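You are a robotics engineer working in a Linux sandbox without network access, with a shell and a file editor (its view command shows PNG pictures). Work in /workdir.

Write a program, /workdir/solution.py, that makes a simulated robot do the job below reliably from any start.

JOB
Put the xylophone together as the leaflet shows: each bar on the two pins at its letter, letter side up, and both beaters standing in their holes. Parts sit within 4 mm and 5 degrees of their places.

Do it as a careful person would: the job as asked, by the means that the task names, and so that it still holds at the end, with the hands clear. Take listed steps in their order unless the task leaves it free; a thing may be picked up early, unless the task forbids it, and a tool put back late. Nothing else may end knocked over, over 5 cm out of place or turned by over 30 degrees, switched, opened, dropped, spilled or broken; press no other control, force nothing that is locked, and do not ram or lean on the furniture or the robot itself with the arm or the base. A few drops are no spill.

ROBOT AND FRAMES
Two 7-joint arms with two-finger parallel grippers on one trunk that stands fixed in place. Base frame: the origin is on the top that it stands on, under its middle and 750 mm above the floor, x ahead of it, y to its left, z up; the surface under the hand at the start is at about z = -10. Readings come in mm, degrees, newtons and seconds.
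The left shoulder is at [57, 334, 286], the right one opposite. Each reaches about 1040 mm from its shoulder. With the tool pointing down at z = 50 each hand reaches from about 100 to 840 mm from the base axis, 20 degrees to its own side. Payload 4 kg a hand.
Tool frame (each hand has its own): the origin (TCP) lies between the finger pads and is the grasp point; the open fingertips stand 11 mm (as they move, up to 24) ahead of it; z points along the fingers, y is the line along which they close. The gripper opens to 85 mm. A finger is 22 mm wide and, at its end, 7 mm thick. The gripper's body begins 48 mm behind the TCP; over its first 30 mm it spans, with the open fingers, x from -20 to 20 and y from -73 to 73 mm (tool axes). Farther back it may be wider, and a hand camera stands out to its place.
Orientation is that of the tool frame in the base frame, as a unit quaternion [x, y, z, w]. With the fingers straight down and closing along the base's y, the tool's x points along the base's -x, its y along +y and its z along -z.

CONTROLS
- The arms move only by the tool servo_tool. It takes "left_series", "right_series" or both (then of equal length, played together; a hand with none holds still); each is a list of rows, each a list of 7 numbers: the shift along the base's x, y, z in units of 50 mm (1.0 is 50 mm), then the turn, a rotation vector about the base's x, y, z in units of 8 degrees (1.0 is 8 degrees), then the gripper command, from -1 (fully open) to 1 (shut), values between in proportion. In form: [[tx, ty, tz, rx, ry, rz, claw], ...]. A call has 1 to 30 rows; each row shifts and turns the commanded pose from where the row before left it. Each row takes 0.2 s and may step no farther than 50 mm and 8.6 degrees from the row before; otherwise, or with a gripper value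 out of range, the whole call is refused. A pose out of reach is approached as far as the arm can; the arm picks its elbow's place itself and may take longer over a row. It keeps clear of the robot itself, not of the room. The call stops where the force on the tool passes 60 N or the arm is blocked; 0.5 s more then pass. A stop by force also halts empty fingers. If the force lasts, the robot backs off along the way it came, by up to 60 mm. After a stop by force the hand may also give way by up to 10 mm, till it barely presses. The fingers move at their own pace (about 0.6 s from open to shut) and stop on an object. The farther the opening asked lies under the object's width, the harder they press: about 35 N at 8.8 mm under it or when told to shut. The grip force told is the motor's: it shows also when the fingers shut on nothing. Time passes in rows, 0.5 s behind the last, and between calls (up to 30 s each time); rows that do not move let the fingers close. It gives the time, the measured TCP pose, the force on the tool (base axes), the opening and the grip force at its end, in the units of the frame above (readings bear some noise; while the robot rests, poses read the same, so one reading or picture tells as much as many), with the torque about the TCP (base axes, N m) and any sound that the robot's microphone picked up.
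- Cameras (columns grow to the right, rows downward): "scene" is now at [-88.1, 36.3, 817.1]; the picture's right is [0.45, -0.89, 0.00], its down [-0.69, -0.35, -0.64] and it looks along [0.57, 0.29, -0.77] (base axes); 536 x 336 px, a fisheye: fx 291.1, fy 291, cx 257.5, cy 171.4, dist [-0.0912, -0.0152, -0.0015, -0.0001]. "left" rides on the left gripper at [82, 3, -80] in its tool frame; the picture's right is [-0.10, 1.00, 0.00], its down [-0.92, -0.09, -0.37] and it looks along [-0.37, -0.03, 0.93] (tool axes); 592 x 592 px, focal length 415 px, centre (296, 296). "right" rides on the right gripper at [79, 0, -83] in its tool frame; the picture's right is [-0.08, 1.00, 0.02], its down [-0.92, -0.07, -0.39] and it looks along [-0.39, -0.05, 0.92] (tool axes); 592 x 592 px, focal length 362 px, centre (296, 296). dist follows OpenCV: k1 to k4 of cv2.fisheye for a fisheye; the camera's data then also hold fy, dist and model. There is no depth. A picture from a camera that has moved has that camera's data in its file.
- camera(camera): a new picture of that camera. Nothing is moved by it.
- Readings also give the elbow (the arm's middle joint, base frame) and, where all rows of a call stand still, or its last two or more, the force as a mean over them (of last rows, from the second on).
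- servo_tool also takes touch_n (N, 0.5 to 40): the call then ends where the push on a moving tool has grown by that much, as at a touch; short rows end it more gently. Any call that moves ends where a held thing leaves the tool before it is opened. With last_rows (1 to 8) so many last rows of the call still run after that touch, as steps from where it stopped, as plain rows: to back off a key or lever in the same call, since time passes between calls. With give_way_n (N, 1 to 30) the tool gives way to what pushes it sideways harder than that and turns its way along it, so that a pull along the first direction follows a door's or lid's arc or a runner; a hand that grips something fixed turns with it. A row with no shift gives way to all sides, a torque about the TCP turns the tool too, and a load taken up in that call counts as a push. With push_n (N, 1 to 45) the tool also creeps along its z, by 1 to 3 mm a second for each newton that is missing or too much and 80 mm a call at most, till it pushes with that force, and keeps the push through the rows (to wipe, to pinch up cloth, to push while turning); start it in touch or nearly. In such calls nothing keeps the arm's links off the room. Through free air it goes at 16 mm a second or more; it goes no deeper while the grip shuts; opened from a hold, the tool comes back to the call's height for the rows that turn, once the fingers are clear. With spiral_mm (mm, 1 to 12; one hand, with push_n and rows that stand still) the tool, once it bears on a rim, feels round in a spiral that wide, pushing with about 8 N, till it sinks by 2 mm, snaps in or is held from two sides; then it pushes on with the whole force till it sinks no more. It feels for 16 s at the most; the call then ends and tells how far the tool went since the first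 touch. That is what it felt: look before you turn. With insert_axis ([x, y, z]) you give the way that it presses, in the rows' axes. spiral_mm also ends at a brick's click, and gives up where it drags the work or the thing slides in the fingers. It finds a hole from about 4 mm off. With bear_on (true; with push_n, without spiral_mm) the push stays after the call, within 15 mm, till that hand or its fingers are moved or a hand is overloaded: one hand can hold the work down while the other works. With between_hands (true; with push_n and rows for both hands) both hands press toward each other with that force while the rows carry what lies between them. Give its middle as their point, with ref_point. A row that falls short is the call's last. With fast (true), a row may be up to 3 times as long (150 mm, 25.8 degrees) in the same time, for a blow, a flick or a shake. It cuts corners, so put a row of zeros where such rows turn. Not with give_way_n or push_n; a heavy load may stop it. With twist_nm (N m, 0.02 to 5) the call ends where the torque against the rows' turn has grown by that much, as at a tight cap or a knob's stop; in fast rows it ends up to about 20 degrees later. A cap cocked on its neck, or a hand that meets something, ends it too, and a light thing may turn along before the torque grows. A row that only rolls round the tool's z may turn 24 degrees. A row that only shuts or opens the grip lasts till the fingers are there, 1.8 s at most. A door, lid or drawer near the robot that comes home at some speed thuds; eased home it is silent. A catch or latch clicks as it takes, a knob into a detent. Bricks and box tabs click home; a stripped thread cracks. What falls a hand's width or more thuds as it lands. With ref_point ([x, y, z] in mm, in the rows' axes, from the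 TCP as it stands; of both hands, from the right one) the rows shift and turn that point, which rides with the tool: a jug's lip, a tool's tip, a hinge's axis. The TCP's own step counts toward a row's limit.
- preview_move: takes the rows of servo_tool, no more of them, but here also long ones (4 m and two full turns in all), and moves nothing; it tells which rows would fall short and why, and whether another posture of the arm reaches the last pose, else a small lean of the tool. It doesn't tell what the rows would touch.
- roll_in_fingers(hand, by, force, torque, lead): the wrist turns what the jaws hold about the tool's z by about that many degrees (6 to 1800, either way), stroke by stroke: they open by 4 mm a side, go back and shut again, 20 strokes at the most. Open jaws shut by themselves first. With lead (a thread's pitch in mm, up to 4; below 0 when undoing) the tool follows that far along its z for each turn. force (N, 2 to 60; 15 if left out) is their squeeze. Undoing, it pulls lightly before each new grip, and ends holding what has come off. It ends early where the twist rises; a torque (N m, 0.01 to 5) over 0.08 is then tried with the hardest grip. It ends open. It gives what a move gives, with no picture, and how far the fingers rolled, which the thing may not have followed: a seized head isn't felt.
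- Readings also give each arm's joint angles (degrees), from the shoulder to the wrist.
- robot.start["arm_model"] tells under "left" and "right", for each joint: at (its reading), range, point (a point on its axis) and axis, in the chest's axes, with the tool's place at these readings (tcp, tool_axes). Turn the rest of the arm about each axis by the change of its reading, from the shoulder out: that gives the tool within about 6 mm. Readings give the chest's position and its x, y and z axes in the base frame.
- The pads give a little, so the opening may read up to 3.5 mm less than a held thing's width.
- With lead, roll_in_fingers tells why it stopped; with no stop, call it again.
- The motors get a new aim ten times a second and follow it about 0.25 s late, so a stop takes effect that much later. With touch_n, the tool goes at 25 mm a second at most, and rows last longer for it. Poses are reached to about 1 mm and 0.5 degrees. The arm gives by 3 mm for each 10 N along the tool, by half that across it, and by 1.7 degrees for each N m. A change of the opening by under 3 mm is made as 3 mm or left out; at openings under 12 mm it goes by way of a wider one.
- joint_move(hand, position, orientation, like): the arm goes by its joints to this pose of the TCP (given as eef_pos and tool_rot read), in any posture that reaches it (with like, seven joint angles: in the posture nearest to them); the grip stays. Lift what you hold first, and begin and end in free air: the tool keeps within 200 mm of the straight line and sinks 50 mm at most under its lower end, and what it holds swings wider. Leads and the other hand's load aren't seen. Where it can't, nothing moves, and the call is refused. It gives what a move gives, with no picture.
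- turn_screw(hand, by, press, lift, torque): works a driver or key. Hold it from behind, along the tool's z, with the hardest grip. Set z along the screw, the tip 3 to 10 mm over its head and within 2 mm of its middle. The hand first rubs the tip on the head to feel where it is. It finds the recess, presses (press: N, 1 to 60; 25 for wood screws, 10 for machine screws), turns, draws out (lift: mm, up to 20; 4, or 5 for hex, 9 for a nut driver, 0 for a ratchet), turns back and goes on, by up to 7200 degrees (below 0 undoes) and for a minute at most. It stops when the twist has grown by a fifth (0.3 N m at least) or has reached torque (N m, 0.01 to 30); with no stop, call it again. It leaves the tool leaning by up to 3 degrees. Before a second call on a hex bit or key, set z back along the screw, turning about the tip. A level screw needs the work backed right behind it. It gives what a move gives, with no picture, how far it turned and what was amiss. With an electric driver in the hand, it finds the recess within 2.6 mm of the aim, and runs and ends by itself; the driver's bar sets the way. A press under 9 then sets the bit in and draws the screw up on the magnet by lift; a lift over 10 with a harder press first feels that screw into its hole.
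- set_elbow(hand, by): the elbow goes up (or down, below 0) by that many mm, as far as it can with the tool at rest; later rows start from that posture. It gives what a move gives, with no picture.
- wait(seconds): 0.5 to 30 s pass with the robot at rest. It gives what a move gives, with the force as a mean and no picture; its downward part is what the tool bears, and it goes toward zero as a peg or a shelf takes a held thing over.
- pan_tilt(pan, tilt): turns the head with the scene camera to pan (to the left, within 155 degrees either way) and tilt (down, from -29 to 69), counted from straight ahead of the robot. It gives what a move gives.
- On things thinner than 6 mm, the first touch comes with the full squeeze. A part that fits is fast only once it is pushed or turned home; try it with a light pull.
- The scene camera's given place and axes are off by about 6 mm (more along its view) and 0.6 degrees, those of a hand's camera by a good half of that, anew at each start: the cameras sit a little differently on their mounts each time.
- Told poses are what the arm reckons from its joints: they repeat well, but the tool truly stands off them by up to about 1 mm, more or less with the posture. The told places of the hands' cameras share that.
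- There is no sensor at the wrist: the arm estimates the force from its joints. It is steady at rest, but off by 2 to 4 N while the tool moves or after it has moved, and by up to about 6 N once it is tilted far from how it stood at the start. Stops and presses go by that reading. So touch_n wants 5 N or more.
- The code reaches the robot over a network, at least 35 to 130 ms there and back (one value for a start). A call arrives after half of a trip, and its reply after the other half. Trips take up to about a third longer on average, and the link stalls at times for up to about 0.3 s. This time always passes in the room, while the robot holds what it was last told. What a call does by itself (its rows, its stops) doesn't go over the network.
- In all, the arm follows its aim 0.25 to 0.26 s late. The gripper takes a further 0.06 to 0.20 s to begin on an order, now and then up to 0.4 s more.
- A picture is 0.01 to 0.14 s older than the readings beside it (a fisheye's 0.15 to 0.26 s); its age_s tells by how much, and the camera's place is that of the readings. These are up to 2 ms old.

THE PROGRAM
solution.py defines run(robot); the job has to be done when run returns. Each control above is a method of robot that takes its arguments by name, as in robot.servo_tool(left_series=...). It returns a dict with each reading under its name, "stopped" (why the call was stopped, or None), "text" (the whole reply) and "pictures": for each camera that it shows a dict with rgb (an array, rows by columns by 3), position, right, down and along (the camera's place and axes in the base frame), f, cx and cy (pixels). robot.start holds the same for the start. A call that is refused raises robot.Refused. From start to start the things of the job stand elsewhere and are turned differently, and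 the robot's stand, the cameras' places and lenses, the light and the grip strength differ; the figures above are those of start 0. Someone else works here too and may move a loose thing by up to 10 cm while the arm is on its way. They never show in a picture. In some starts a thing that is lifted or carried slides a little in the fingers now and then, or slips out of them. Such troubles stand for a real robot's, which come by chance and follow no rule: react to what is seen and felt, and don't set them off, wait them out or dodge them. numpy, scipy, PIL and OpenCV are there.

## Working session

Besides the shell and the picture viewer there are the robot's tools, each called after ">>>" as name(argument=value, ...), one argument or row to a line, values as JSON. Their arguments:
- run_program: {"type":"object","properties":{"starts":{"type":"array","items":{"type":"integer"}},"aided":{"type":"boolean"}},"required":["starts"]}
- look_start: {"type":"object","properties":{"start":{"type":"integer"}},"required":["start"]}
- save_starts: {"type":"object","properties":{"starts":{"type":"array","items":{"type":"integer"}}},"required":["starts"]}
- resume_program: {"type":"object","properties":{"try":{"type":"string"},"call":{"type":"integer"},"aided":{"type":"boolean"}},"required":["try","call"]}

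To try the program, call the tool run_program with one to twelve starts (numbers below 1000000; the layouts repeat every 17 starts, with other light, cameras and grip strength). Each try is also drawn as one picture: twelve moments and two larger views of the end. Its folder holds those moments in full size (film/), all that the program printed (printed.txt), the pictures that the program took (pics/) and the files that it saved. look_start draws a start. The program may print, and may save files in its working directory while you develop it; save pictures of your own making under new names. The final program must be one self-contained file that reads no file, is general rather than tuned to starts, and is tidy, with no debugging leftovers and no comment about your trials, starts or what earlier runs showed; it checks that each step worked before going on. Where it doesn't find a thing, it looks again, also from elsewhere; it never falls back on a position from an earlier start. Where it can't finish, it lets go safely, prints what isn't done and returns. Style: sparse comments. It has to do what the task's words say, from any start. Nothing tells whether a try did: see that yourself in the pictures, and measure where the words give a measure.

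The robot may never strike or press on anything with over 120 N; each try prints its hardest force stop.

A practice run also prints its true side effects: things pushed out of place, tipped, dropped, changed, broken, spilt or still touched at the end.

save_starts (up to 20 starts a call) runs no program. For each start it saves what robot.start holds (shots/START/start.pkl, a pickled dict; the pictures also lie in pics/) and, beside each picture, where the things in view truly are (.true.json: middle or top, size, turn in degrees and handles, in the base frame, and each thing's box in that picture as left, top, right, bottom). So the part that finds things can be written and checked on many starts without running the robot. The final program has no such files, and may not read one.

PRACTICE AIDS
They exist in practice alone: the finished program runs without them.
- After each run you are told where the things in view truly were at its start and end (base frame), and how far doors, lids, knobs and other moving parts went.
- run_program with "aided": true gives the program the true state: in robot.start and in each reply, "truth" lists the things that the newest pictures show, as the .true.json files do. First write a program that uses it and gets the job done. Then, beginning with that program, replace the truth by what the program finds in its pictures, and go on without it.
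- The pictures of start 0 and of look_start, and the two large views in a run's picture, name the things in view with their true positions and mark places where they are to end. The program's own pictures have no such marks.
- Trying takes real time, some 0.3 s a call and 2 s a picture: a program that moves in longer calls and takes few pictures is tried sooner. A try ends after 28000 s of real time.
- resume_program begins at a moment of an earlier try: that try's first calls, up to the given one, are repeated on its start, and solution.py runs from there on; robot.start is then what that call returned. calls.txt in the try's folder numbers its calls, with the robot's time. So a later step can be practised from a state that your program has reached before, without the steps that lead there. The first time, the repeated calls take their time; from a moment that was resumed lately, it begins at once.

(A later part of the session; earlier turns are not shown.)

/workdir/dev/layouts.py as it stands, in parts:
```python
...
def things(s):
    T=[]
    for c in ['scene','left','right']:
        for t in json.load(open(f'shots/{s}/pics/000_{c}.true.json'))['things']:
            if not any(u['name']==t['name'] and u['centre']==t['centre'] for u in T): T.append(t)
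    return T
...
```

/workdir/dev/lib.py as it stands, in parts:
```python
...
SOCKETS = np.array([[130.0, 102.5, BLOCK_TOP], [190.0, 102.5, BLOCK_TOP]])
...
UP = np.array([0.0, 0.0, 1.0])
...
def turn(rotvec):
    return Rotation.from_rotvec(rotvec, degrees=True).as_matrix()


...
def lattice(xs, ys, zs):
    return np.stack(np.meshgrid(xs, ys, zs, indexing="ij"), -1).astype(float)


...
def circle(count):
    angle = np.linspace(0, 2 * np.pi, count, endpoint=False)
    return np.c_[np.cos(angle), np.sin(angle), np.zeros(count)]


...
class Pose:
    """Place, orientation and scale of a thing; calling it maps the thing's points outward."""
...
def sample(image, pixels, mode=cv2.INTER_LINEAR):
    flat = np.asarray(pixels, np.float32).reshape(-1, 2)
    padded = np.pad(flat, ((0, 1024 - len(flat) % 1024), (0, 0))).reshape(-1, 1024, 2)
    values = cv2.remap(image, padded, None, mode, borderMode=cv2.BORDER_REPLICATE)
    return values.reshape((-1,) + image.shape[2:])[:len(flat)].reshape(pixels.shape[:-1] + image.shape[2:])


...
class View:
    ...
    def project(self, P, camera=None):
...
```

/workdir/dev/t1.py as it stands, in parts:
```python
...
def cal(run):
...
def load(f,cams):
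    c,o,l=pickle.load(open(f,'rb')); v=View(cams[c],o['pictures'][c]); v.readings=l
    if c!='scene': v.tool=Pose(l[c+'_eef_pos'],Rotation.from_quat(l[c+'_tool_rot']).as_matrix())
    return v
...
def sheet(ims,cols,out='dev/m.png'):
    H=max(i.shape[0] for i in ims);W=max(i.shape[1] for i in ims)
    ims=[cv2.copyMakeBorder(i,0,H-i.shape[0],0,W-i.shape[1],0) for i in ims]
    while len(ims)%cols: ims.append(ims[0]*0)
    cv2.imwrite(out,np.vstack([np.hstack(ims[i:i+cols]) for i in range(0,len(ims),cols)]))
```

```bash
cd /workdir && cat dev/t1.py dev/t6.py dev/js.py dev/pm.py; ls runs | tail -20; python3 dev/ev.py 013
```

```text
import sys,pickle,glob,time,os; sys.path.insert(0,'dev')
import lib
from lib import *
from layouts import things
def cal(run):
    cams={n:Camera(n) for n in ('scene','left','right')}
    if os.path.exists(run+'/cal2.pk'):
        p,R,sc,M=pickle.load(open(run+'/cal2.pk','rb'))
        for n in M: cams[n].mount=M[n]
        return Pose(p,R,sc),cams,None
    d=pickle.load(open(run+'/cal.pk','rb'))
    for n,c in d['cams'].items(): cams[n].__dict__.update(c)
    return Pose(*d['frame']),cams,Pose(*d['leaflet'])
def load(f,cams):
    c,o,l=pickle.load(open(f,'rb')); v=View(cams[c],o['pictures'][c]); v.readings=l
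    if c!='scene': v.tool=Pose(l[c+'_eef_pos'],Rotation.from_quat(l[c+'_tool_rot']).as_matrix())
    return v
def overlay(v,matches,poses,box,k):
    x0,y0,x1,y1=[int(a) for a in box]; x0=max(x0,0); y0=max(y0,0)
    im=cv2.resize(v.rgb[y0:y1,x0:x1,::-1].astype(np.uint8),None,fx=k,fy=k,interpolation=cv2.INTER_CUBIC)
    for m,p in zip(matches,poses):
        for g in m.groups:
            for a,b in zip(g[:,3:5],v.project(p(g[:,:3]))):
                cv2.circle(im,tuple(np.round((a-[x0,y0]+.5)*k-.5).astype(int)),1,(255,0,0),-1); cv2.circle(im,tuple(np.round((b-[x0,y0]+.5)*k-.5).astype(int)),1,(0,255,0),-1)
    return im
def sheet(ims,cols,out='dev/m.png'):
    H=max(i.shape[0] for i in ims);W=max(i.shape[1] for i in ims)
    ims=[cv2.copyMakeBorder(i,0,H-i.shape[0],0,W-i.shape[1],0) for i in ims]
    while len(ims)%cols: ims.append(ims[0]*0)
    cv2.imwrite(out,np.vstack([np.hstack(ims[i:i+cols]) for i in range(0,len(ims),cols)]))
import sys; sys.path.insert(0,'dev')
from t1 import *
for s in (0,1,4,11):
    run=f'runs/004_start{s}'; F,cams,_=cal(run); print(s,F.scale.round(3),[(t['centre'],t['tilt']) for t in things(s) if t['name']=='beater'])
    L=[]; lib.log=lambda *a:L.append((int(a[2]),int(a[3])))
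    for f in sorted(glob.glob(run+'/v*[sb][vt].pkl'))[:-1]:
        B=find_beaters(load(f,cams),F.p[2]+17,F.scale); L.append(f'={len(B)}|')
    print(*L); lib.log=print
    vs=[load(f,cams) for f in sorted(glob.glob(run+'/v*bt.pkl'))][1:]
    for b in B:
        b=fit_beater(vs,b,[10,10,10,.01,6,6]); 
        if b is None: continue
        o=[]
        for v in vs:
            m=BeaterMatch(v,b,3); k=np.linalg.norm(b(TIP/2)-v.camera.p)/v.focal[0]; g=m.groups[1]
            o.append([k*np.median(m.errors(x,b)) for x in (m.groups[0],g[g[:,0]>-150],g[g[:,0]<-160.5])])
        print('     ',b([-74.5,0,0]),np.degrees(np.arccos(b.R[2,0])).round(1),'model-seen mm',np.ravel(o))
import sys,pickle
for f in sys.argv[1:]:
    c,o,l=pickle.load(open(f,'rb'))
    if c!='scene': print(f[-8:],c,l[c+'_eef_pos'],l[c+'_joint angles'],l[c+'_finger_gap'])
import sys,cv2,numpy as np,pickle
out=sys.argv[1]; cols=int(sys.argv[2]); sz=int(sys.argv[3]); ims=[]
for f in sys.argv[4:]:
    if f.endswith('pkl'):
        c,o,l=pickle.load(open(f,'rb')); im=o['pictures'][c]['rgb'][:,:,::-1].copy()
    else: im=cv2.imread(f)
    k=sz/max(im.shape[:2]); im=cv2.resize(im,None,fx=k,fy=k,interpolation=cv2.INTER_CUBIC if k>1 else cv2.INTER_AREA)
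    cv2.putText(im,f.replace('runs/','').replace('pics/',''),(5,15),0,.45,(255,0,255)); ims.append(im)
H=max(i.shape[0] for i in ims);W=max(i.shape[1] for i in ims)
ims=[cv2.copyMakeBorder(i,0,H-i.shape[0],0,W-i.shape[1],0) for i in ims]
while len(ims)%cols: ims.append(ims[0]*0)
cv2.imwrite(out,np.vstack([np.hstack(ims[i:i+cols]) for i in range(0,len(ims),cols)]))
004_start1
004_start11
004_start4
005_start0
006_start0
008_start0
009_start0
010_start0
011_start0
011_start2
011_start4
012_start0
012_start1
012_start4
013_start0
013_start1
013_start10
013_start11
013_start13
013_start2
013_start0 t=548]  frame moved 0.4 bars<=2.7 beaters [(7.5, 5), (3.6, 1)]
     BAR E v024 TROUBLE it is not between the jaws
     BAR E v027 TROUBLE it is not where it was seen
     BAR E v029 draggings
     BAR E v030 short [ 226.4 -175.6   37.6] [ 227.7 -180.2   43.1] [  55.7   51.4  -28.1   87.    29.3   48.9 -101.2]
     BAR E v030 TROUBLE the left hand fell short of its goal
     BAR E v032 draggings
     BAR E v033 TROUBLE it is not where it was seen
     BEATER 1 v095 !! 509.20 stopped in row 2 (right hand): it sank and bears again, or is held from two sides; the commanded pos
     BEATER 1 v095 spiral [-0.83  4.58 -2.22] time: 509.2
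013_start1 t=524]  frame moved 0.7 bars<=2.0 beaters [(183.7, 87), (3.7, 2)]
     BAR D v020 !! 153.00 stopped in row 3 (right hand): the held thing left the tool; the commanded pose is now the measured 
     BAR D v020 TROUBLE stopped in row 3 (right hand): the held thing left the tool; the commanded pose is now the measured on
     BAR A v044 draggings
     BAR A v045 short [ 158.8 -249.    45.5] [ 159.5 -251.3   52.3] [ 53.3  65.5 -42.3  63.6  20.7  66.7  98.2]
     BAR A v045 TROUBLE the left hand fell short of its goal
     BAR A v047 draggings
     BAR A v048 TROUBLE it is not where it was seen
     BEATER 2 v094 TROUBLE no hand can take it
     BEATER 2 v096 TROUBLE no hand can take it
     BEATER 2 v098 TROUBLE no hand can take it
     BEATER 2 v100 TROUBLE no hand can take it
     BEATER 2 v102 TROUBLE no hand can take it
     BEATER 2 v104 TROUBLE no hand can take it
013_start2 t=605]  frame moved 1.3 bars<=2.5 beaters [(6.7, 4), (4.2, 1)]
     BAR D v018 draggings
     BAR D v019 short [165.4 240.7  39.5] [166.5 244.2  44.7] [ 64.   56.6 -30.9  75.3  31.1  56.2 -94.2]
     BAR D v019 TROUBLE the right hand fell short of its goal
     BAR D v021 draggings
     BAR D v022 TROUBLE it is not where it was seen
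     BAR E v029 draggings
     BEATER 1 v088 TROUBLE it is not where it was seen
     BEATER 2 v100 TROUBLE it is not where it was seen
     BEATER 2 v105 TROUBLE it is not where it was seen
     BEATER 2 v110 TROUBLE it is not where it was seen
013_start10 t=739]  BAD D 746 frame moved 0.8 bars<=2.9 beaters [(110.3, 87), (204.6, 90)]
     BAR D v018 relayings
     BAR D v020 !! 120.10 stopped in row 6 (right hand): the held thing left the tool; the commanded pose is now the measured 
     BAR D v020 TROUBLE stopped in row 6 (right hand): the held thing left the tool; the commanded pose is now the measured on
     BAR D v025 TROUBLE it is not between the jaws
     BAR D v028 TROUBLE it is not where it was seen
     BAR D v032 TROUBLE no hand can take it
     BAR D v034 TROUBLE no hand can take it
     BAR D v036 TROUBLE no hand can take it
     BEATER 1 v101 spiral [-2.7   3.84 25.56] time: 479.7
     BEATER 1 v102 TROUBLE it did not go into its hole
     BEATER 1 v113 spiral [ 2.46  5.23 26.75] time: 547.0
     BEATER 1 v114 TROUBLE it did not go into its hole
     BEATER 2 v132 !! 636.30 stopped in row 1 (right hand): the arm was blocked (upper arm on something outside); the commanded p
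     BEATER 2 v132 TROUBLE stopped in row 1 (right hand): the arm was blocked (upper arm on something outside); the commanded pos
     BEATER 2 v144 spiral [-4.45  0.65 26.62] time: 711.2
     BEATER 2 v145 TROUBLE it did not go into its hole
     BEATER 2 v147 TROUBLE no hand can take it
     BEATER 2 v149 TROUBLE no hand can take it
     BEATER 2 v151 TROUBLE no hand can take it
     BEATER 2 v153 TROUBLE no hand can take it
013_start11 t=430]  frame moved 1.4 bars<=2.2 beaters [(2.1, 1), (1.9, 0)]
     BEATER 1 v080 !! 387.40 stopped in row 2 (right hand): it sank and bears again, or is held from two sides; the commanded pos
     BEATER 1 v080 spiral [ 0.28 -4.79 -0.49] time: 387.4
013_start13 t=1072]  frame moved 0.2 bars<=1.9 beaters [(579.8, 87), (598.2, 90)]
     BAR E v024 draggings
     BAR e v064 !! 397.10 stopped in row 1 (right hand): the held thing left the tool; the commanded pose is now the measured 
     BAR e v064 TROUBLE stopped in row 1 (right hand): the held thing left the tool; the commanded pose is now the measured on
     BEATER 1 v096 TROUBLE it was not found
     BEATER 1 v112 TROUBLE it is not where it was seen
     BEATER 1 v118 TROUBLE it is not where it was seen
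     BEATER 1 v132 TROUBLE it was not found
     BEATER 1 v146 TROUBLE it was not found
     BEATER 1 v158 TROUBLE it is not where it was seen
     BEATER 2 v167 TROUBLE it is not where it was seen
     BEATER 2 v172 TROUBLE it is not where it was seen
     BEATER 2 v186 TROUBLE it was not found
     BEATER 2 v200 TROUBLE it was not found
     BEATER 2 v214 TROUBLE it was not found
     BEATER 2 v228 TROUBLE it was not found
```

```bash
cd /workdir && cat dev/t3.py dev/t4.py; ls shots | head -50; cat shots/0/pics/*scene*.true.json | head -80; nproc; free -g
```

```text
import sys,pickle,glob,time; sys.path.insert(0,'dev')
from lib import *
from layouts import things
def layout(s):
    T={}
    for q in (s+34,s+17,s):
        if q<40:
            for t in things(q): T[t['name']]=t
    t=T['xylophone frame']; sc=t['size'][0]/444; F=Pose([*t['centre'][:2],t['foot_top_z'][0]],turn(t['yaw']*UP),sc); B={}
    for k in range(12):
        t=T.get(('low ' if k<7 else 'high ')+NOTES[k].lower()+' note bar')
        if t: B[k]=Pose([*t['centre'][:2],F.p[2]+14*sc],turn((t['yaw']+90)*UP),sc)
    t=T['leaflet']; Lf=Pose([*t['centre'][:2],F.p[2]],turn(t['yaw']*UP),t['size'][0]/419); Lf.p=Lf([0,-96,0])
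    return F,B,Lf
if __name__=='__main__':
  for s in range(17):
    F,B,Lf=layout(s); o=[]
    for k,b in B.items():
        g=[]
        for off in (-30,0,30):
            P=b(points([off-11,off+11],[-12.5,12.5],-5))
            g.append((box_distance(F.inverse()(P),[-222,-119,0],[222,119,16]).min()*F.scale,min([box_distance(c.inverse()(P),[-BAR_LENGTH[j]/2,-12.5,-14],[BAR_LENGTH[j]/2,12.5,0]).min()*F.scale for j,c in B.items() if j>k]+[99])))
        g=np.array(g)
        if g[1,0]<20: o.append(f'{NOTES[k]} frame {g[:,0].round()}')
        if g[1,1]<20: o.append(f'{NOTES[k]} bar {g[:,1].round()}')
    print(s,len(B),o)
import sys; sys.path.insert(0,'dev')
from t3 import *
for s in range(17):
    F,B,Lf=layout(s); T=Table(F,Lf); T.loose=dict(B); o=[]; t=time.time()
    for k in sorted(B):
        g=bar_grasps(T,k,B[k],T.slot(k))
        if not g: o.append(f'{NOTES[k]} NONE {B[k].p[:2]}->{T.slot(k).p[:2].round()}')
        elif float(g[0].dbg.split()[-3])>25: o.append(NOTES[k]+' '+g[0].dbg)
        del T.loose[k]; T.seated.add(k)
    print(s,round(time.time()-t),o)
0
1
10
11
12
13
14
15
16
17
18
19
2
20
21
22
23
24
25
26
27
28
29
3
30
31
32
33
34
35
36
37
38
39
4
5
6
7
8
9
{"time_s": 0.0, "things": [{"name": "xylophone frame", "centre": [284.0, 165.0, 25.0], "size": [444.0, 238.0, 69.0], "yaw": -84.0, "tilt": 0, "foot_top_z": [-10.0, 59.0], "box": [194, 197, 353, 304]}, {"name": "low c note bar", "centre": [161.0, 423.0, -3.0], "size": [25.0, 204.0, 14.0], "yaw": 91.0, "tilt": 0, "foot_top_z": [-10.0, 4.0], "box": [187, 217, 206, 244]}, {"name": "low d note bar", "centre": [235.0, 586.0, -3.0], "size": [25.0, 196.0, 14.0], "yaw": 98.0, "tilt": 0, "foot_top_z": [-10.0, 4.0], "box": [150, 184, 178, 221]}, {"name": "low e note bar", "centre": [257.0, -174.0, -3.0], "size":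 [25.0, 188.0, 14.0], "yaw": -83.0, "tilt": 0, "foot_top_z": [-10.0, 4.0], "box": [359, 266, 381, 324]}, {"name": "low f note bar", "centre": [283.0, 676.0, -3.0], "size": [25.0, 180.0, 14.0], "yaw": -84.0, "tilt": 0, "foot_top_z": [-10.0, 4.0], "box": [151, 170, 167, 194]}, {"name": "low g note bar", "centre": [231.0, -220.0, -3.0], "size": [25.0, 172.0, 14.0], "yaw": 97.0, "tilt": 0, "foot_top_z": [-10.0, 4.0], "box": [370, 279, 390, 332]}, {"name": "low a note bar", "centre": [285.0, -123.0, -3.0], "size": [25.0, 164.0, 14.0], "yaw": 94.0, "tilt": 0, "foot_top_z": [-10.0, 4.0], "box": [348, 258, 370, 308]}, {"name": "high c note bar", "centre": [401.0, -334.0, -3.0], "size": [25.0, 148.0, 14.0], "yaw": 84.0, "tilt": 0, "foot_top_z": [-10.0, 4.0], "box": [410, 250, 430, 291]}, {"name": "high d note bar", "centre": [294.0, -267.0, -3.0], "size": [25.0, 140.0, 14.0], "yaw": 90.0, "tilt": 0, "foot_top_z": [-10.0, 4.0], "box": [387, 272, 408, 314]}, {"name": "high e note bar", "centre": [336.0, 495.0, -3.0], "size": [25.0, 132.0, 14.0], "yaw": -6.0, "tilt": 0, "foot_top_z": [-10.0, 4.0], "box": [181, 186, 214, 208]}, {"name": "high f note bar", "centre": [505.0, 496.0, -3.0], "size": [25.0, 124.0, 14.0], "yaw": -170.0, "tilt": 0, "foot_top_z": [-10.0, 4.0], "box": [206, 158, 238, 171]}, {"name": "high g note bar", "centre": [232.0, 473.0, -3.0], "size": [25.0, 116.0, 14.0], "yaw": -98.0, "tilt": 0, "foot_top_z": [-10.0, 4.0], "box": [182, 207, 200, 226]}, {"name": "beater", "centre": [433.0, -164.0, 9.0], "size": [25.0, 25.0, 174.0], "yaw": -7.0, "tilt": 90, "foot_top_z": [-5.0, 23.0], "box": [361, 229, 408, 262]}, {"name": "beater", "centre": [477.0, -174.0, 9.0], "size": [25.0, 25.0, 174.0], "yaw": -7.0, "tilt": 90, "foot_top_z": [-5.0, 23.0], "box": [366, 221, 412, 253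]}, {"name": "beater rest", "centre": [455.0, -169.0, 1.0], "size": [110.0, 72.0, 21.0], "yaw": -97.0, "tilt": 0, "foot_top_z": [-10.0, 11.0], "box": [367, 224, 404, 262]}, {"name": "leaflet", "centre": [557.0, 178.0, 123.0], "size": [419.0, 192.0, 264.0], "yaw": -90.0, "tilt": 0, "foot_top_z": [-10.0, 255.0], "box": [241, 103, 382, 231]}]}2
               total        used        free      shared  buff/cache   available
Mem:               3           0           3           0           0           3
Swap:              0           0           0
```

```bash
cd /workdir && grep -n -A45 "BEATER 1" runs/013_start13/log.txt | cut -c1-160 | head -70; python3 dev/pm.py dev/m.png 3 500 runs/013_start13/v00{2,3,8,9}.pkl runs/013_start13/v11{1,2}.pkl
```

```text
313:BEATER 1
314-  [v085 right t=527]
315-   sees 
316-   beater fit [-0.04 -0.33 -1.57  0.    0.1  -0.12] 35 27
317-   beater fit [-0.31  0.08  0.36  0.    1.16 -0.48] 40 20
318-   beaters []
319-  [v086 right t=529]
320-   sees 
321-   beater fit [ 0.09  0.03 -2.64 -0.   -0.22  0.28] 36 11
322-   beater fit [ 0.02  0.1  -1.35  0.    0.09 -0.38] 40 15
323-   beaters []
324-   elbow [ 55.1 -35.8  58.2  91.1  31.4 107.1 -47.6] [-12.5  -5.6  38.1  90.8   3.5  93.6  -4.5]
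325-  [v087 left t=540]
326-   sees 
327-   beater fit [-0.09  0.23 -0.37 -0.    0.43  1.33] 13 3
328-   beaters []
329-  [v088 left t=542]
330-   sees 
331-   beaters []
332-  [v089 right t=549]
333-   sees 
334-   beater fit [-1.12 -1.1  -0.17 -0.   -0.07 -0.24] 17 19
335-   beater fit [-1.89  0.73 -0.29 -0.    0.84  2.18] 20 13
336-   beater fit [ 1.84  0.01 -0.16 -0.    0.93  2.64] 19 11
337-   beater fit [-0.47 -1.63  1.46 -0.   -0.15 -0.51] 16 6
338-   beater fit [-1.37 -0.98  0.69 -0.   -0.07 -2.23] 14 14
339-   beater fit [-0.16 -0.22 -0.3  -0.   -0.07 -0.91] 40 20
340-   beater fit [-1.26  0.33 -1.28 -0.   -0.27 -0.22] 35 13
341-   beater fit [ 1.9   0.14  0.67 -0.    0.34  0.9 ] 21 7
342-   beaters []
343-  [v090 right t=553]
344-   sees 
345-   beaters []
346-  [v091 right t=556]
347-   sees 
348-   beaters []
349-  [v092 right t=560]
350-   sees 
351-   beater fit [-0.09  0.36 -1.96 -0.   -1.21 -0.13] 40 17
352-   beaters []
353-  [v093 left t=568]
354-   sees 
355-   beater fit [ 1.75 -0.39  0.82 -0.    0.63  1.98] 14 13
356-   beater fit [ 0.62 -1.24  0.58 -0.   -0.36 -0.83] 19 13
357-   beater fit [-1.4  -0.13 -0.7  -0.   -0.   -0.  ] 17 0
358-   beater fit [-0.42  1.24  1.58  0.    1.14 -0.55] 19 3
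```

View /workdir/dev/m.png

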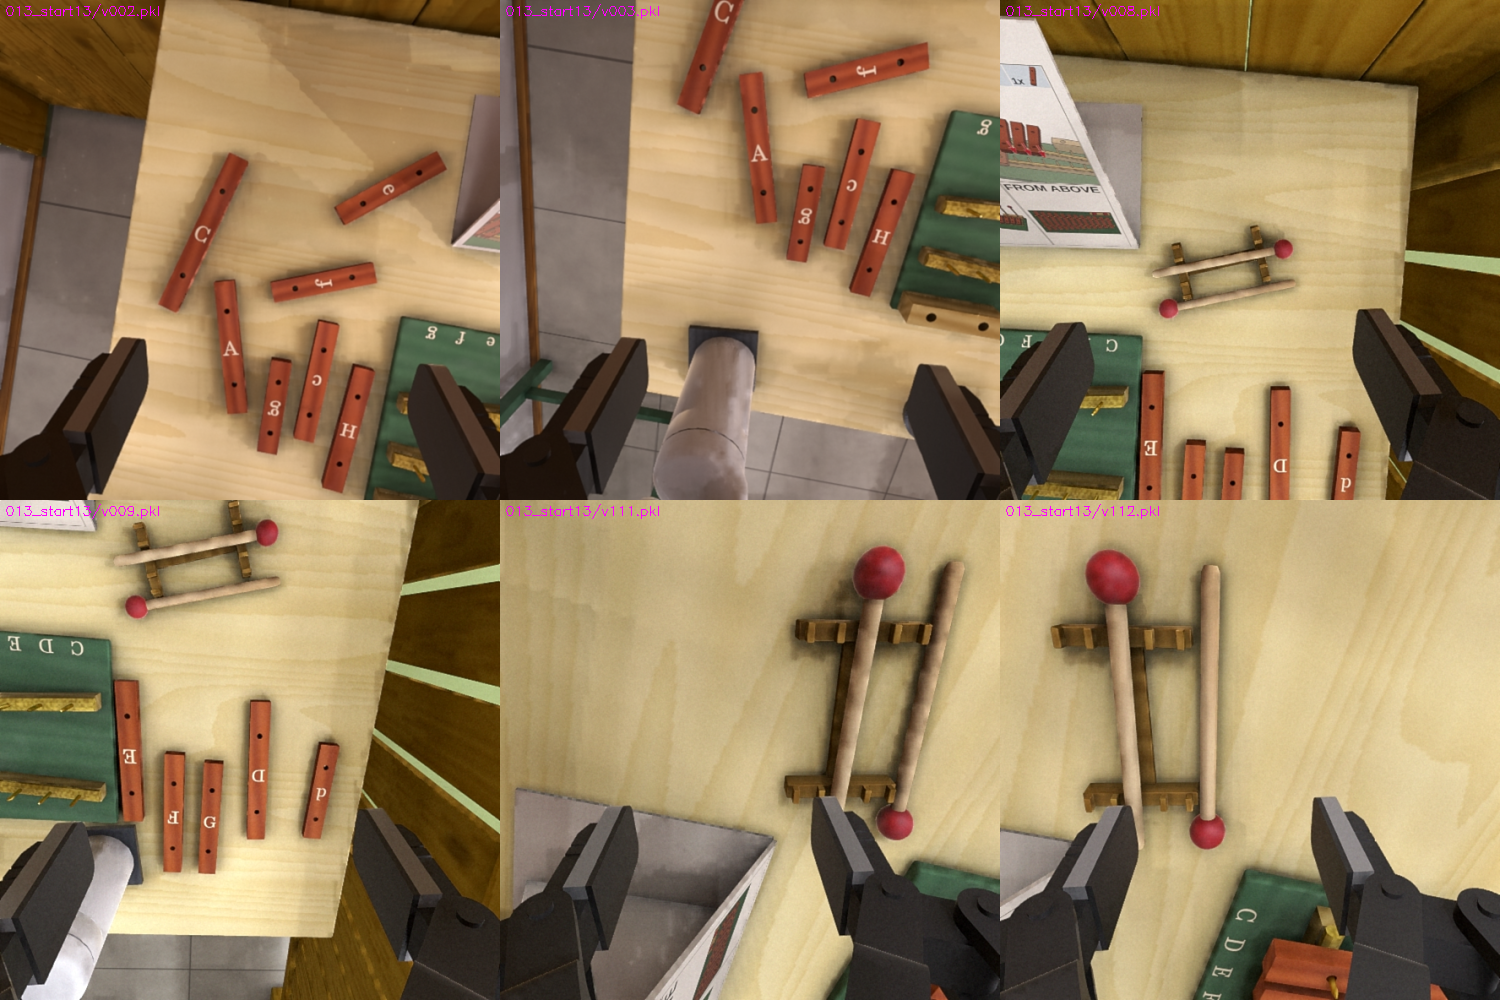

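```bash
cd /workdir && cat > dev/g1.py <<'E'
import json,glob,cv2,numpy as np,sys
sys.path.insert(0,'dev')
from t1 import sheet
ims=[]
for s in range(40):
    best=None
    for f in glob.glob(f'shots/{s}/pics/*.true.json'):
        T=[t for t in json.load(open(f))['things'] if t['name'].startswith('beater')]
        if not T: continue
        b=np.array([t['box'] for t in T]); box=np.r_[b[:,:2].min(0),b[:,2:].max(0)]
        a=min(box[2]-box[0],box[3]-box[1])
        if best is None or a>best[0]: best=(a,f,box)
    if best is None: continue
    a,f,box=best; im=cv2.imread(f.replace('.true.json','.png')); c=(box[:2]+box[2:])//2; r=max(box[2]-box[0],box[3]-box[1])//2+6
    im=cv2.copyMakeBorder(im,r,r,r,r,0)[c[1]:c[1]+2*r,c[0]:c[0]+2*r]; im=cv2.resize(im,(200,200),interpolation=cv2.INTER_CUBIC); cv2.putText(im,str(s),(3,15),0,.5,(255,0,255)); ims.append(im)
sheet(ims,8)
E
python3 dev/g1.py
```

```text
Traceback (most recent call last):
  File "/workdir/dev/g1.py", line 10, in <module>
    b=np.array([t['box'] for t in T]); box=np.r_[b[:,:2].min(0),b[:,2:].max(0)]
                ~^^^^^^^
KeyError: 'box'
```

View /workdir/dev/m.png

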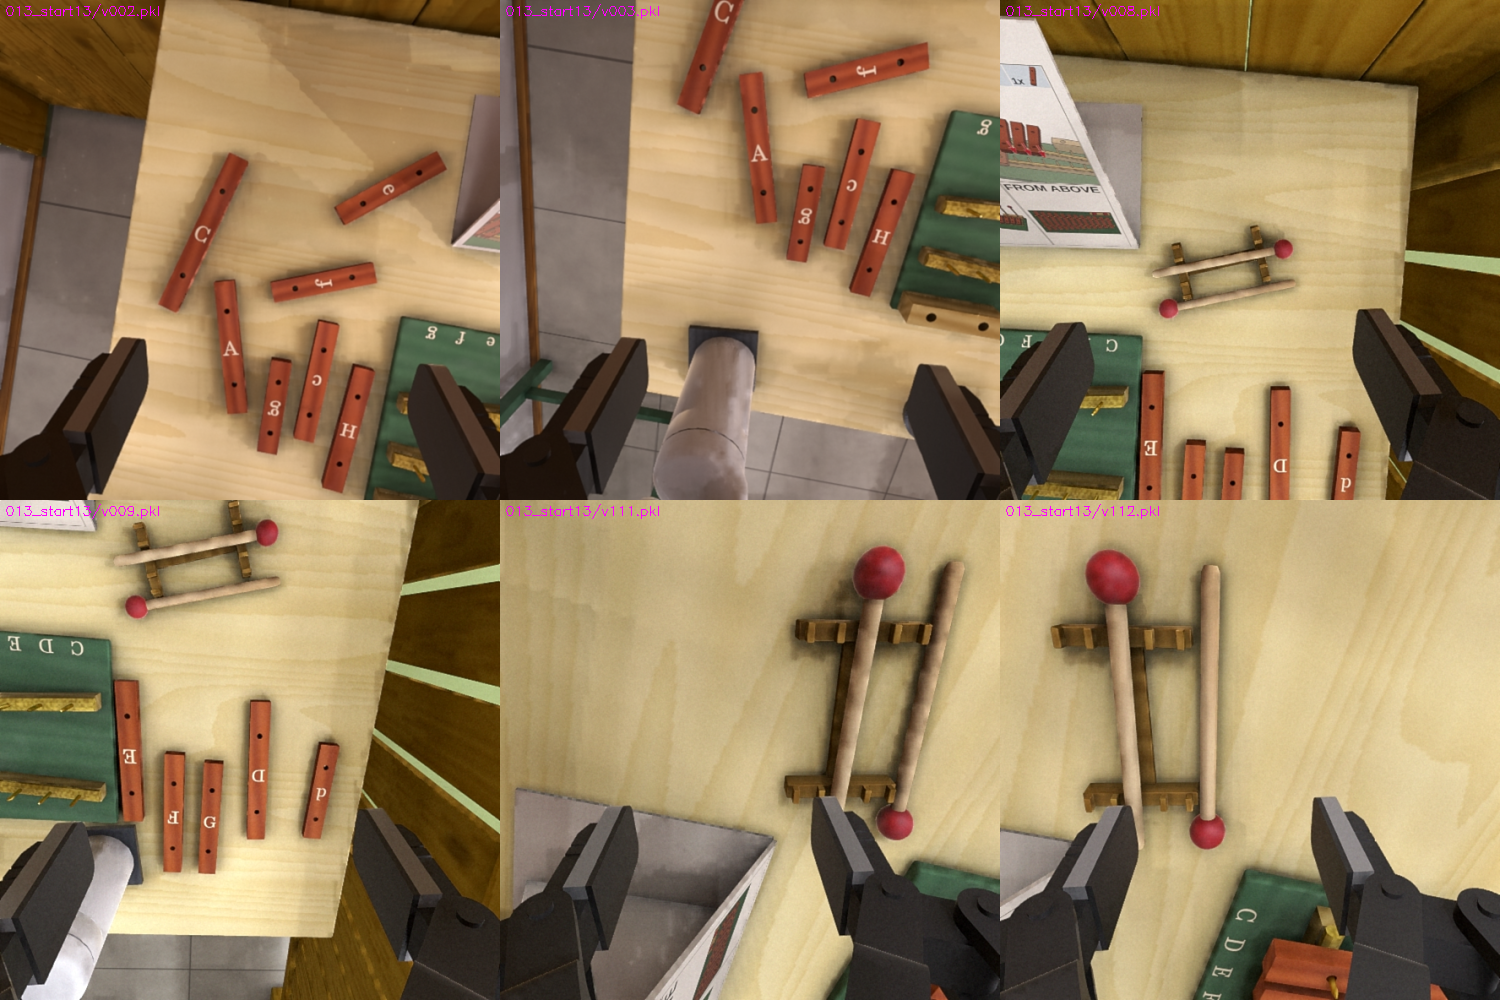

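```bash
cd /workdir && sed -i "s/startswith('beater')\]/startswith('beater') and 'box' in t]/" dev/g1.py && python3 dev/g1.py
```

```text
(no output)
```

View /workdir/dev/m.png

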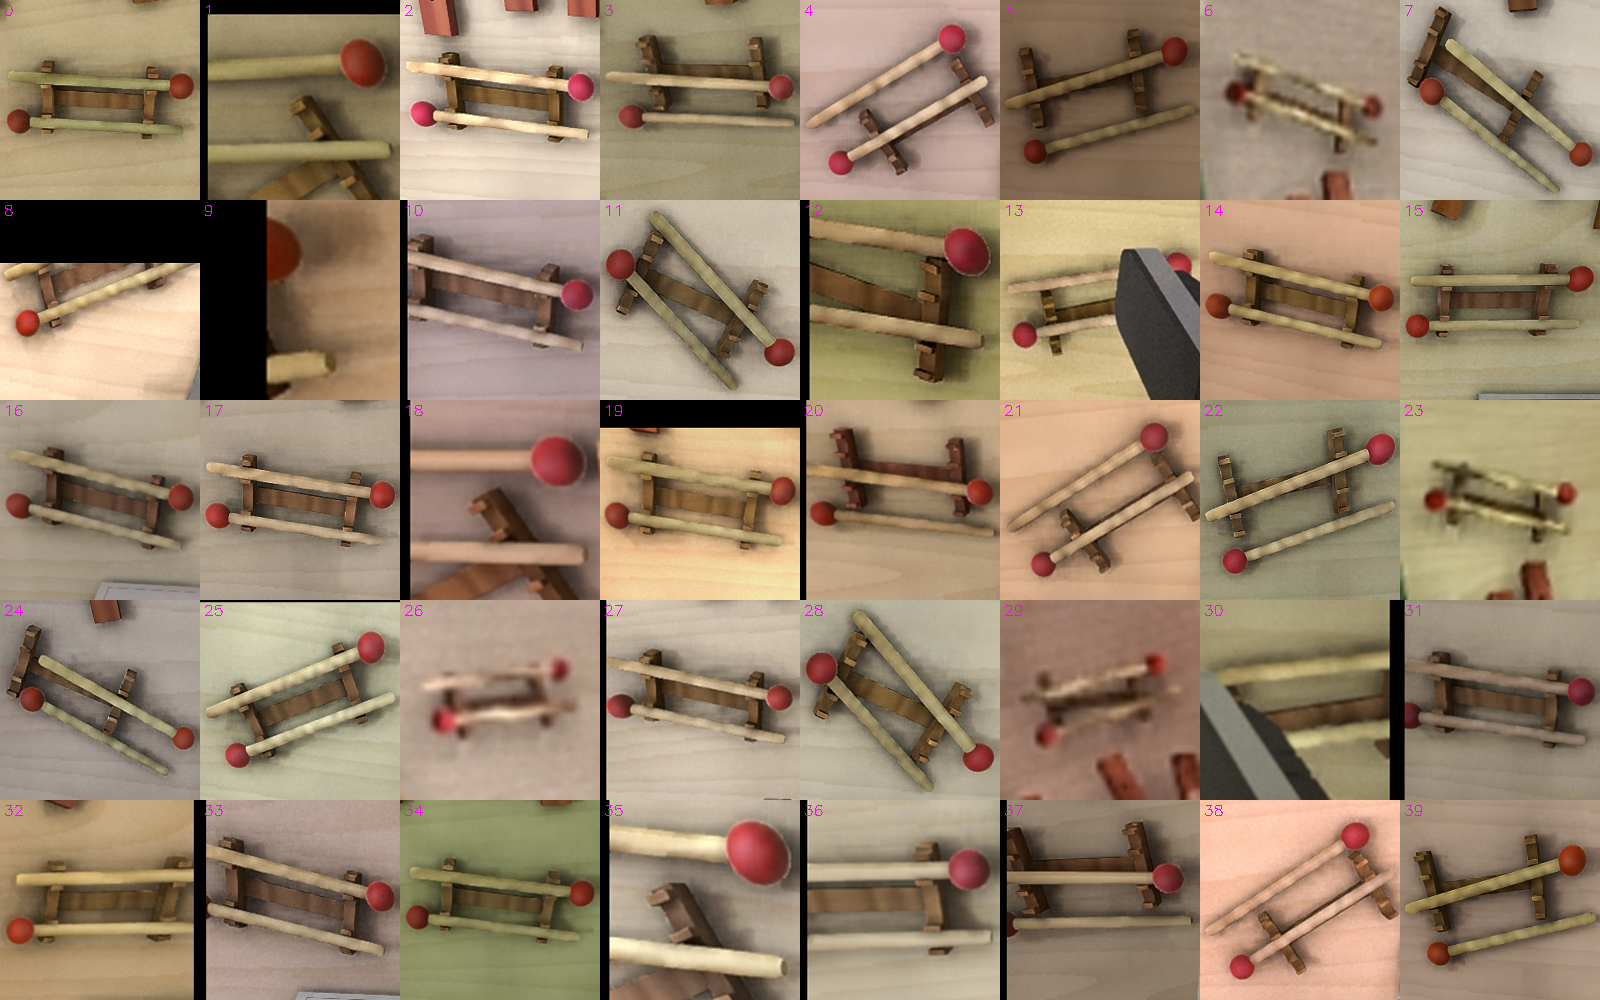

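```bash
cd /workdir && for s in 2 10 1; do echo == $s; grep -A22 "BEATER 1" runs/013_start$s/log.txt | cut -c1-150; done; python3 dev/pm.py dev/m.png 3 592 runs/013_start2/v08{7,8}.pkl runs/013_start1/v094.pkl runs/013_start10/v09{3,4}.pkl runs/013_start10/v096.pkl
```

```text
== 2
BEATER 1
   elbow [ 52.8 -33.6  59.7  91.1  29.7 105.1 -44.5] [ 0.  -7.  48.1 90.8  5.1 93.9 -6.9]
   grasp right cost 13.80 hold [64.44  0.   -7.15] 20.00 open 22.00 goal [ 432.73 -146.93  190.83] [-0.5   0.8  -0.34]
  [v087 right t=481]
  [v088 right t=483]
   beater fit [ 0.05 -3.96  1.82  0.    0.11 -0.96] 9 39
   beater fit [ 0.12  1.33  3.19 -0.    0.54  0.74] 40 14
   beaters []
TROUBLE it is not where it was seen
  [v089 scene t=483]
  [v090 right t=483]
   grasp right cost 14.99 hold [64.44  0.   -7.15] 20.00 open 22.00 goal [ 432.73 -146.93  190.83] [-0.5   0.8  -0.34]
  [v091 right t=493]
  [v092 right t=495]
   beater fit [ 0.55  1.09  2.81 -0.    0.75  0.66] 38 89
   beater fit [ 1.2  -3.7   2.58  0.    0.3  -1.47] 5 22
   beaters [array([ 428.2 , -358.01,   11.66])]
   beater fit [-0.14  0.39  1.31  0.   -0.54  0.16] 38 30
   studied [ 428.04 -358.14   12.22] 90.21
   grasp right cost 14.92 hold [64.44  0.   -7.15] 20.00 open 22.00 goal [ 432.73 -146.93  190.83] [-0.5   0.8  -0.34]
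  [v093 right t=501]
   beater fit [ 1.22  0.07  1.05 -0.   -0.41 -0.01] 29 84
   gap -0.31 [ 1.4 -0.5  1.3] [ 26.6  40.2  17.2 119.2  18.3  28.3  58.2]
== 10
BEATER 1
   grasp left cost 13.70 hold [57.27  0.   -4.55] 20.00 open 22.00 goal [405.76  24.79 169.84] [ 0.61  0.71 -0.34]
  [v093 left t=440]
  [v094 left t=442]
   beater fit [ 0.26  0.88  2.1  -0.    0.69  1.34] 38 71
   beater fit [-2.15 -0.76  0.47 -0.   -1.43 -0.99] 33 72
   beaters [array([ 437.12, -192.55,    9.94]), array([ 480.91, -209.14,    5.66])]
   beater fit [ 0.36  0.99  2.92  0.   -0.81  0.26] 36 71
   studied [ 436.56 -192.03   11.84] 89.88
   grasp left cost 13.70 hold [57.27  0.   -4.55] 20.00 open 22.00 goal [405.76  24.79 169.84] [ 0.61  0.71 -0.34]
  [v095 left t=448]
   beater fit [ 1.11 -0.25 -0.06 -0.   -0.01 -0.12] 34 82
   gap -0.51 [-0.8  1.9 -2.1] [ 53.5  54.5  15.7  79.5 -44.1  44.5 -91.4]
  [v096 left t=456]
   beater fit [-1.19 -2.2  -3.63 -0.    2.3  -0.16] 38 49
   frame [ 0.57 -2.14 -0.02] 0.27 16
   error [-25.95   3.08  -1.76]
  [v097 left t=457]
   beater fit [ 0.05  0.35  0.16 -0.    3.03 -0.21] 37 32
   frame [ 0.58 -0.04 -0.05] 0.02 15
   error [ 0.4  -0.63 -8.42]
  [v098 left t=458]
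   beater fit [-0.12  0.3  -0.65 -0.   -0.77  0.09] 39 33
== 1
BEATER 1
   grasp right cost 15.21 hold [64.28  0.   -7.1 ] 20.00 open 22.00 goal [ 351.48 -200.18  196.75] [ 0.16 -0.93 -0.34]
  [v088 right t=484]
  [v089 right t=486]
   beater fit [-0.64 -0.11 -3.46  0.    0.68  1.63] 37 56
   beaters [array([ 391.15, -351.92,   11.63])]
   beater fit [-0.13  0.03 -0.27  0.    2.84 -0.86] 35 37
   studied [ 392.39 -351.99   15.35] 93.52
   grasp right cost 15.64 hold [64.28  0.   -7.1 ] 20.00 open 22.00 goal [ 351.48 -200.18  196.75] [ 0.16 -0.93 -0.34]
  [v090 right t=492]
   beater fit [ 0.65  0.17  0.35 -0.   -0.29 -0.01] 24 76
   gap -0.28 [-2.   1.8  1.6] [-36.7  40.1 -13.6 122.5 -26.3  29.9 -43.6]
  [v091 right t=502]
   beater fit [ 1.13 -0.49  0.98  0.   -0.63 -0.06] 25 68
   frame [-1.49 -1.23 -0.01] -0.04 9
   error [-27.99   1.27   1.35]
  [v092 right t=504]
   beater fit [-0.14  0.19  0.1  -0.    0.33 -0.02] 26 68
   frame [-0.   -1.05 -0.  ] -0.10 8
   error [ 0.57 -0.   -0.48]
   down True [-0.14 -0.05 -0.81] [-0.6  0.4  0.8]
  [v093 right t=508]
  [v094 right t=510]
```

View /workdir/dev/m.png

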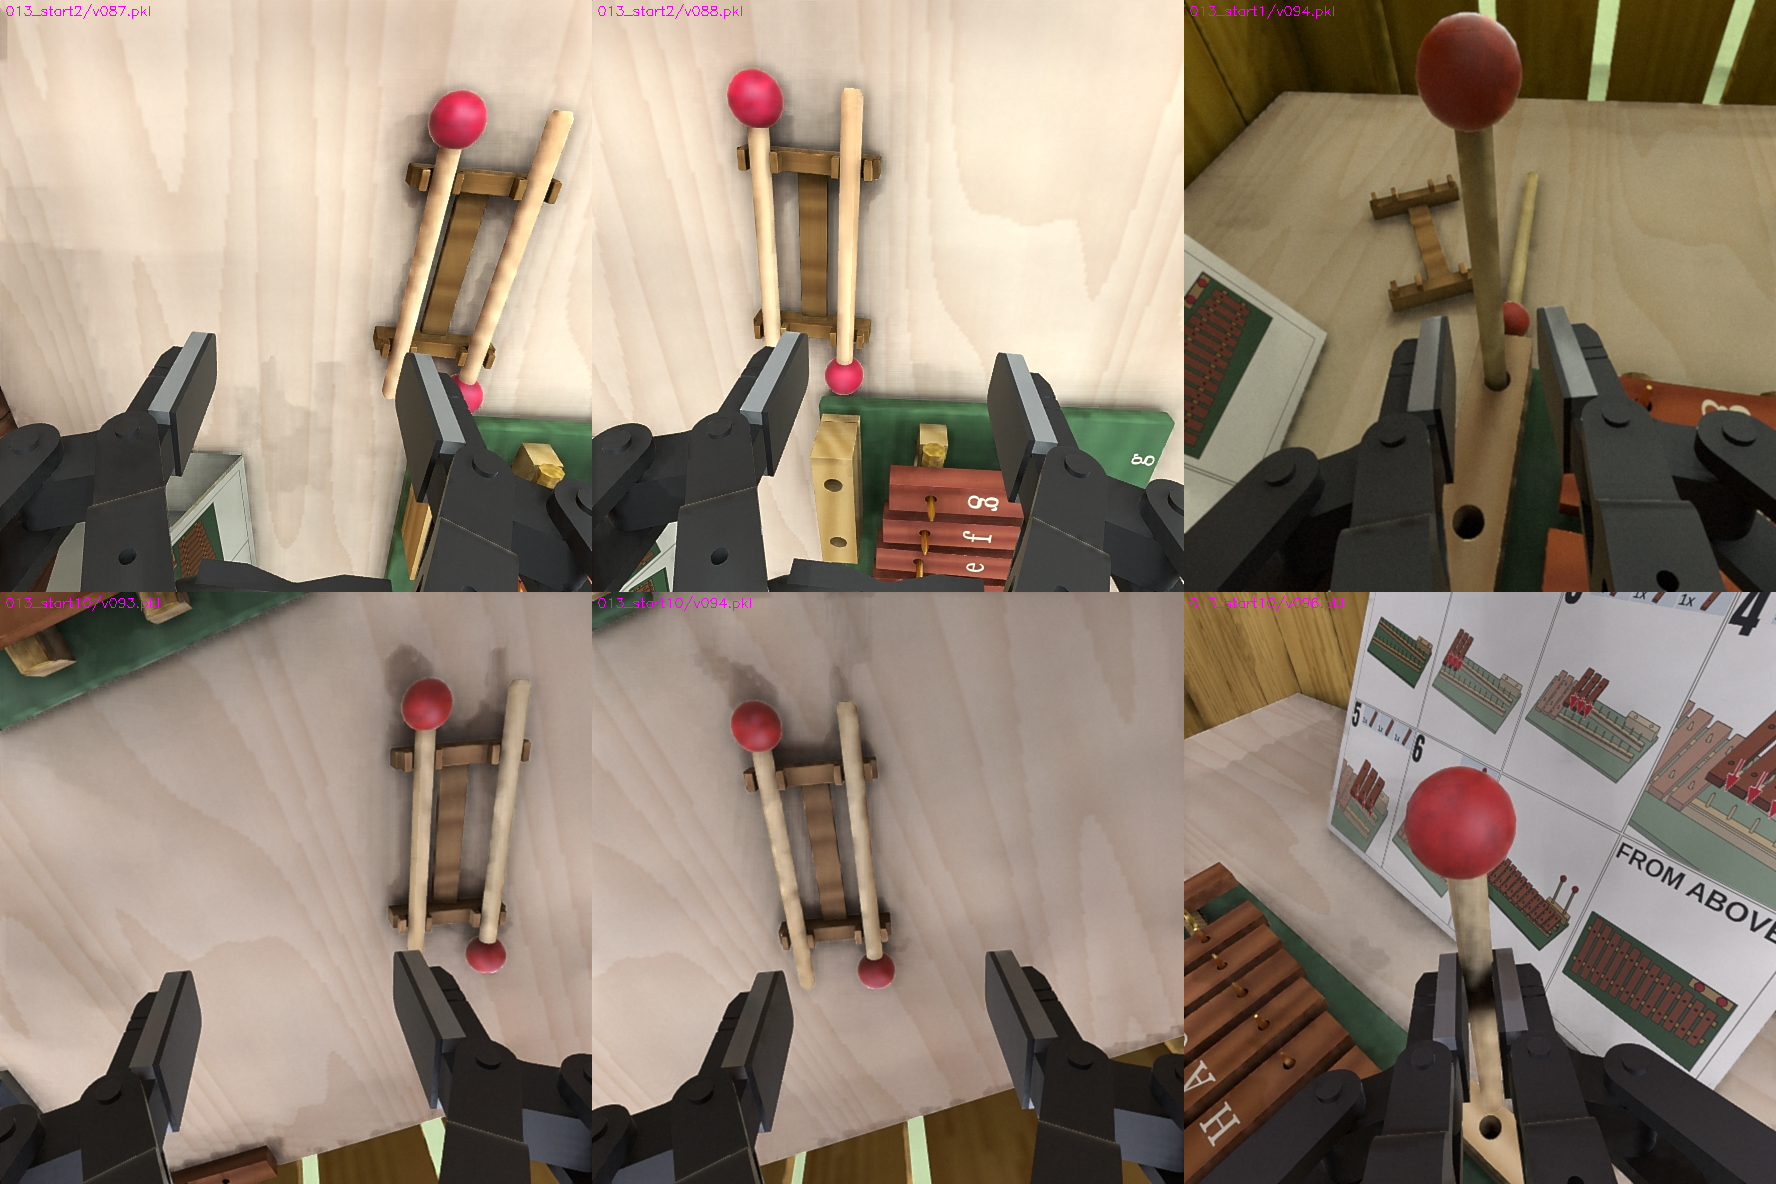

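```bash
cd /workdir && cat > dev/g2.py <<'E'
import sys; sys.path.insert(0,'dev')
from t1 import *
ims=[]
for s,f in ((2,'v088'),(10,'v094'),(13,'v112')):
    run=f'runs/013_start{s}'; F,cams,_=cal(run); v=load(f'{run}/{f}.pkl',cams)
    T=pickle.load(open(run+'/end.pk','rb')); T=T['things'] if isinstance(T,dict) else T
    print(s,F.scale,F.p,[(t['centre'],t['size'],t['yaw'],t['tilt'],t['foot_top_z']) for t in things(s) if t['name'].startswith('beater')])
    print('   end',[(t['centre'],t['size'],t['yaw'],t['tilt'],t['foot_top_z']) for t in T if t['name'].startswith('beater')],[F(x) for x in SOCKETS])
    r=[t for t in things(s) if t['name']=='beater rest'][0]
    R=Pose([*r['centre'][:2],F.p[2]],turn(r['yaw']*UP),F.scale)
    for z in (19,) if s!=13 else (14,):
        P=lattice(np.arange(-110,110,.125),np.arange(50,-50,-.125),z)[:,:,0].transpose(1,0,2)
        im=np.clip(sample(v.rgb,v.project(R(P)),cv2.INTER_CUBIC),0,255).astype(np.uint8)[:,:,::-1].copy()
        for x in range(-110,110,10):
            for y in range(-50,50,10): cv2.circle(im,((x+110)*8,(50-y)*8),2,(255,0,0),-1)
        ims.append(im[80:720])
sheet(ims,1)
E
python3 dev/g2.py; python3 -c "
import cv2; im=cv2.imread('/workdir/dev/m.png'); cv2.imwrite('/workdir/dev/m.png',cv2.resize(im,None,fx=.7,fy=.7,interpolation=cv2.INTER_AREA))"
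```

```text
2 1.0805199036748274 [317.56 -10.13 -10.58] [([428.0, -358.0, 11.0], [27.0, 27.0, 188.0], -2.0, 90, [-4.0, 26.0]), ([476.0, -365.0, 11.0], [27.0, 27.0, 188.0], -2.0, 90, [-4.0, 26.0])]
   end [([430.0, -151.0, 108.0], [27.0, 27.0, 188.0], -49.0, 4, [13.0, 203.0]), ([434.0, -208.0, 108.0], [27.0, 27.0, 188.0], 116.0, 1, [14.0, 202.0])] [array([ 432.89, -146.87,   46.04]), array([ 435.03, -211.66,   46.04])]Traceback (most recent call last):
  File "/workdir/dev/g2.py", line 9, in <module>
    r=[t for t in things(s) if t['name']=='beater rest'][0]
      ~~~~~~~~~~~~~~~~~~~~~~~~~~~~~~~~~~~~~~~~~~~~~~~~~~^^^
IndexError: list index out of range
```

View /workdir/dev/m.png

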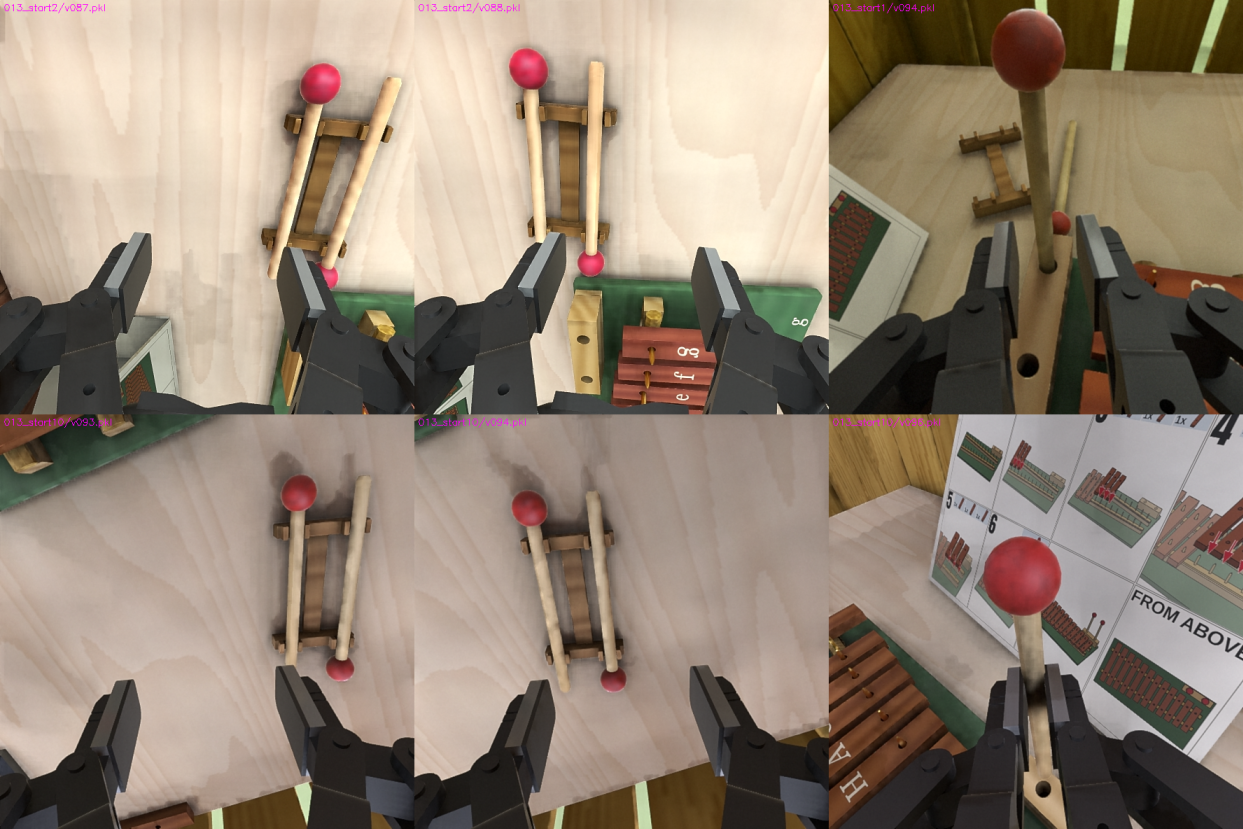

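```bash
cd /workdir && sed -i "s/r=\[t for t in things(s) if/r=[t for t in T+things(s) if/; s/((2,'v088'),(10,'v094'),(13,'v112'))/((2,'v088'),(13,'v112'))/; s/^sheet(ims,1)/sheet([cv2.resize(i,None,fx=.75,fy=.75,interpolation=cv2.INTER_AREA) for i in ims],1)/" dev/g2.py && python3 dev/g2.py
```

```text
2 1.0805199036748274 [317.56 -10.13 -10.58] [([428.0, -358.0, 11.0], [27.0, 27.0, 188.0], -2.0, 90, [-4.0, 26.0]), ([476.0, -365.0, 11.0], [27.0, 27.0, 188.0], -2.0, 90, [-4.0, 26.0])]
   end [([430.0, -151.0, 108.0], [27.0, 27.0, 188.0], -49.0, 4, [13.0, 203.0]), ([434.0, -208.0, 108.0], [27.0, 27.0, 188.0], 116.0, 1, [14.0, 202.0])] [array([ 432.89, -146.87,   46.04]), array([ 435.03, -211.66,   46.04])]Traceback (most recent call last):
  File "/workdir/dev/g2.py", line 9, in <module>
    r=[t for t in T+things(s) if t['name']=='beater rest'][0]
      ~~~~~~~~~~~~~~~~~~~~~~~~~~~~~~~~~~~~~~~~~~~~~~~~~~~~^^^
IndexError: list index out of range
```

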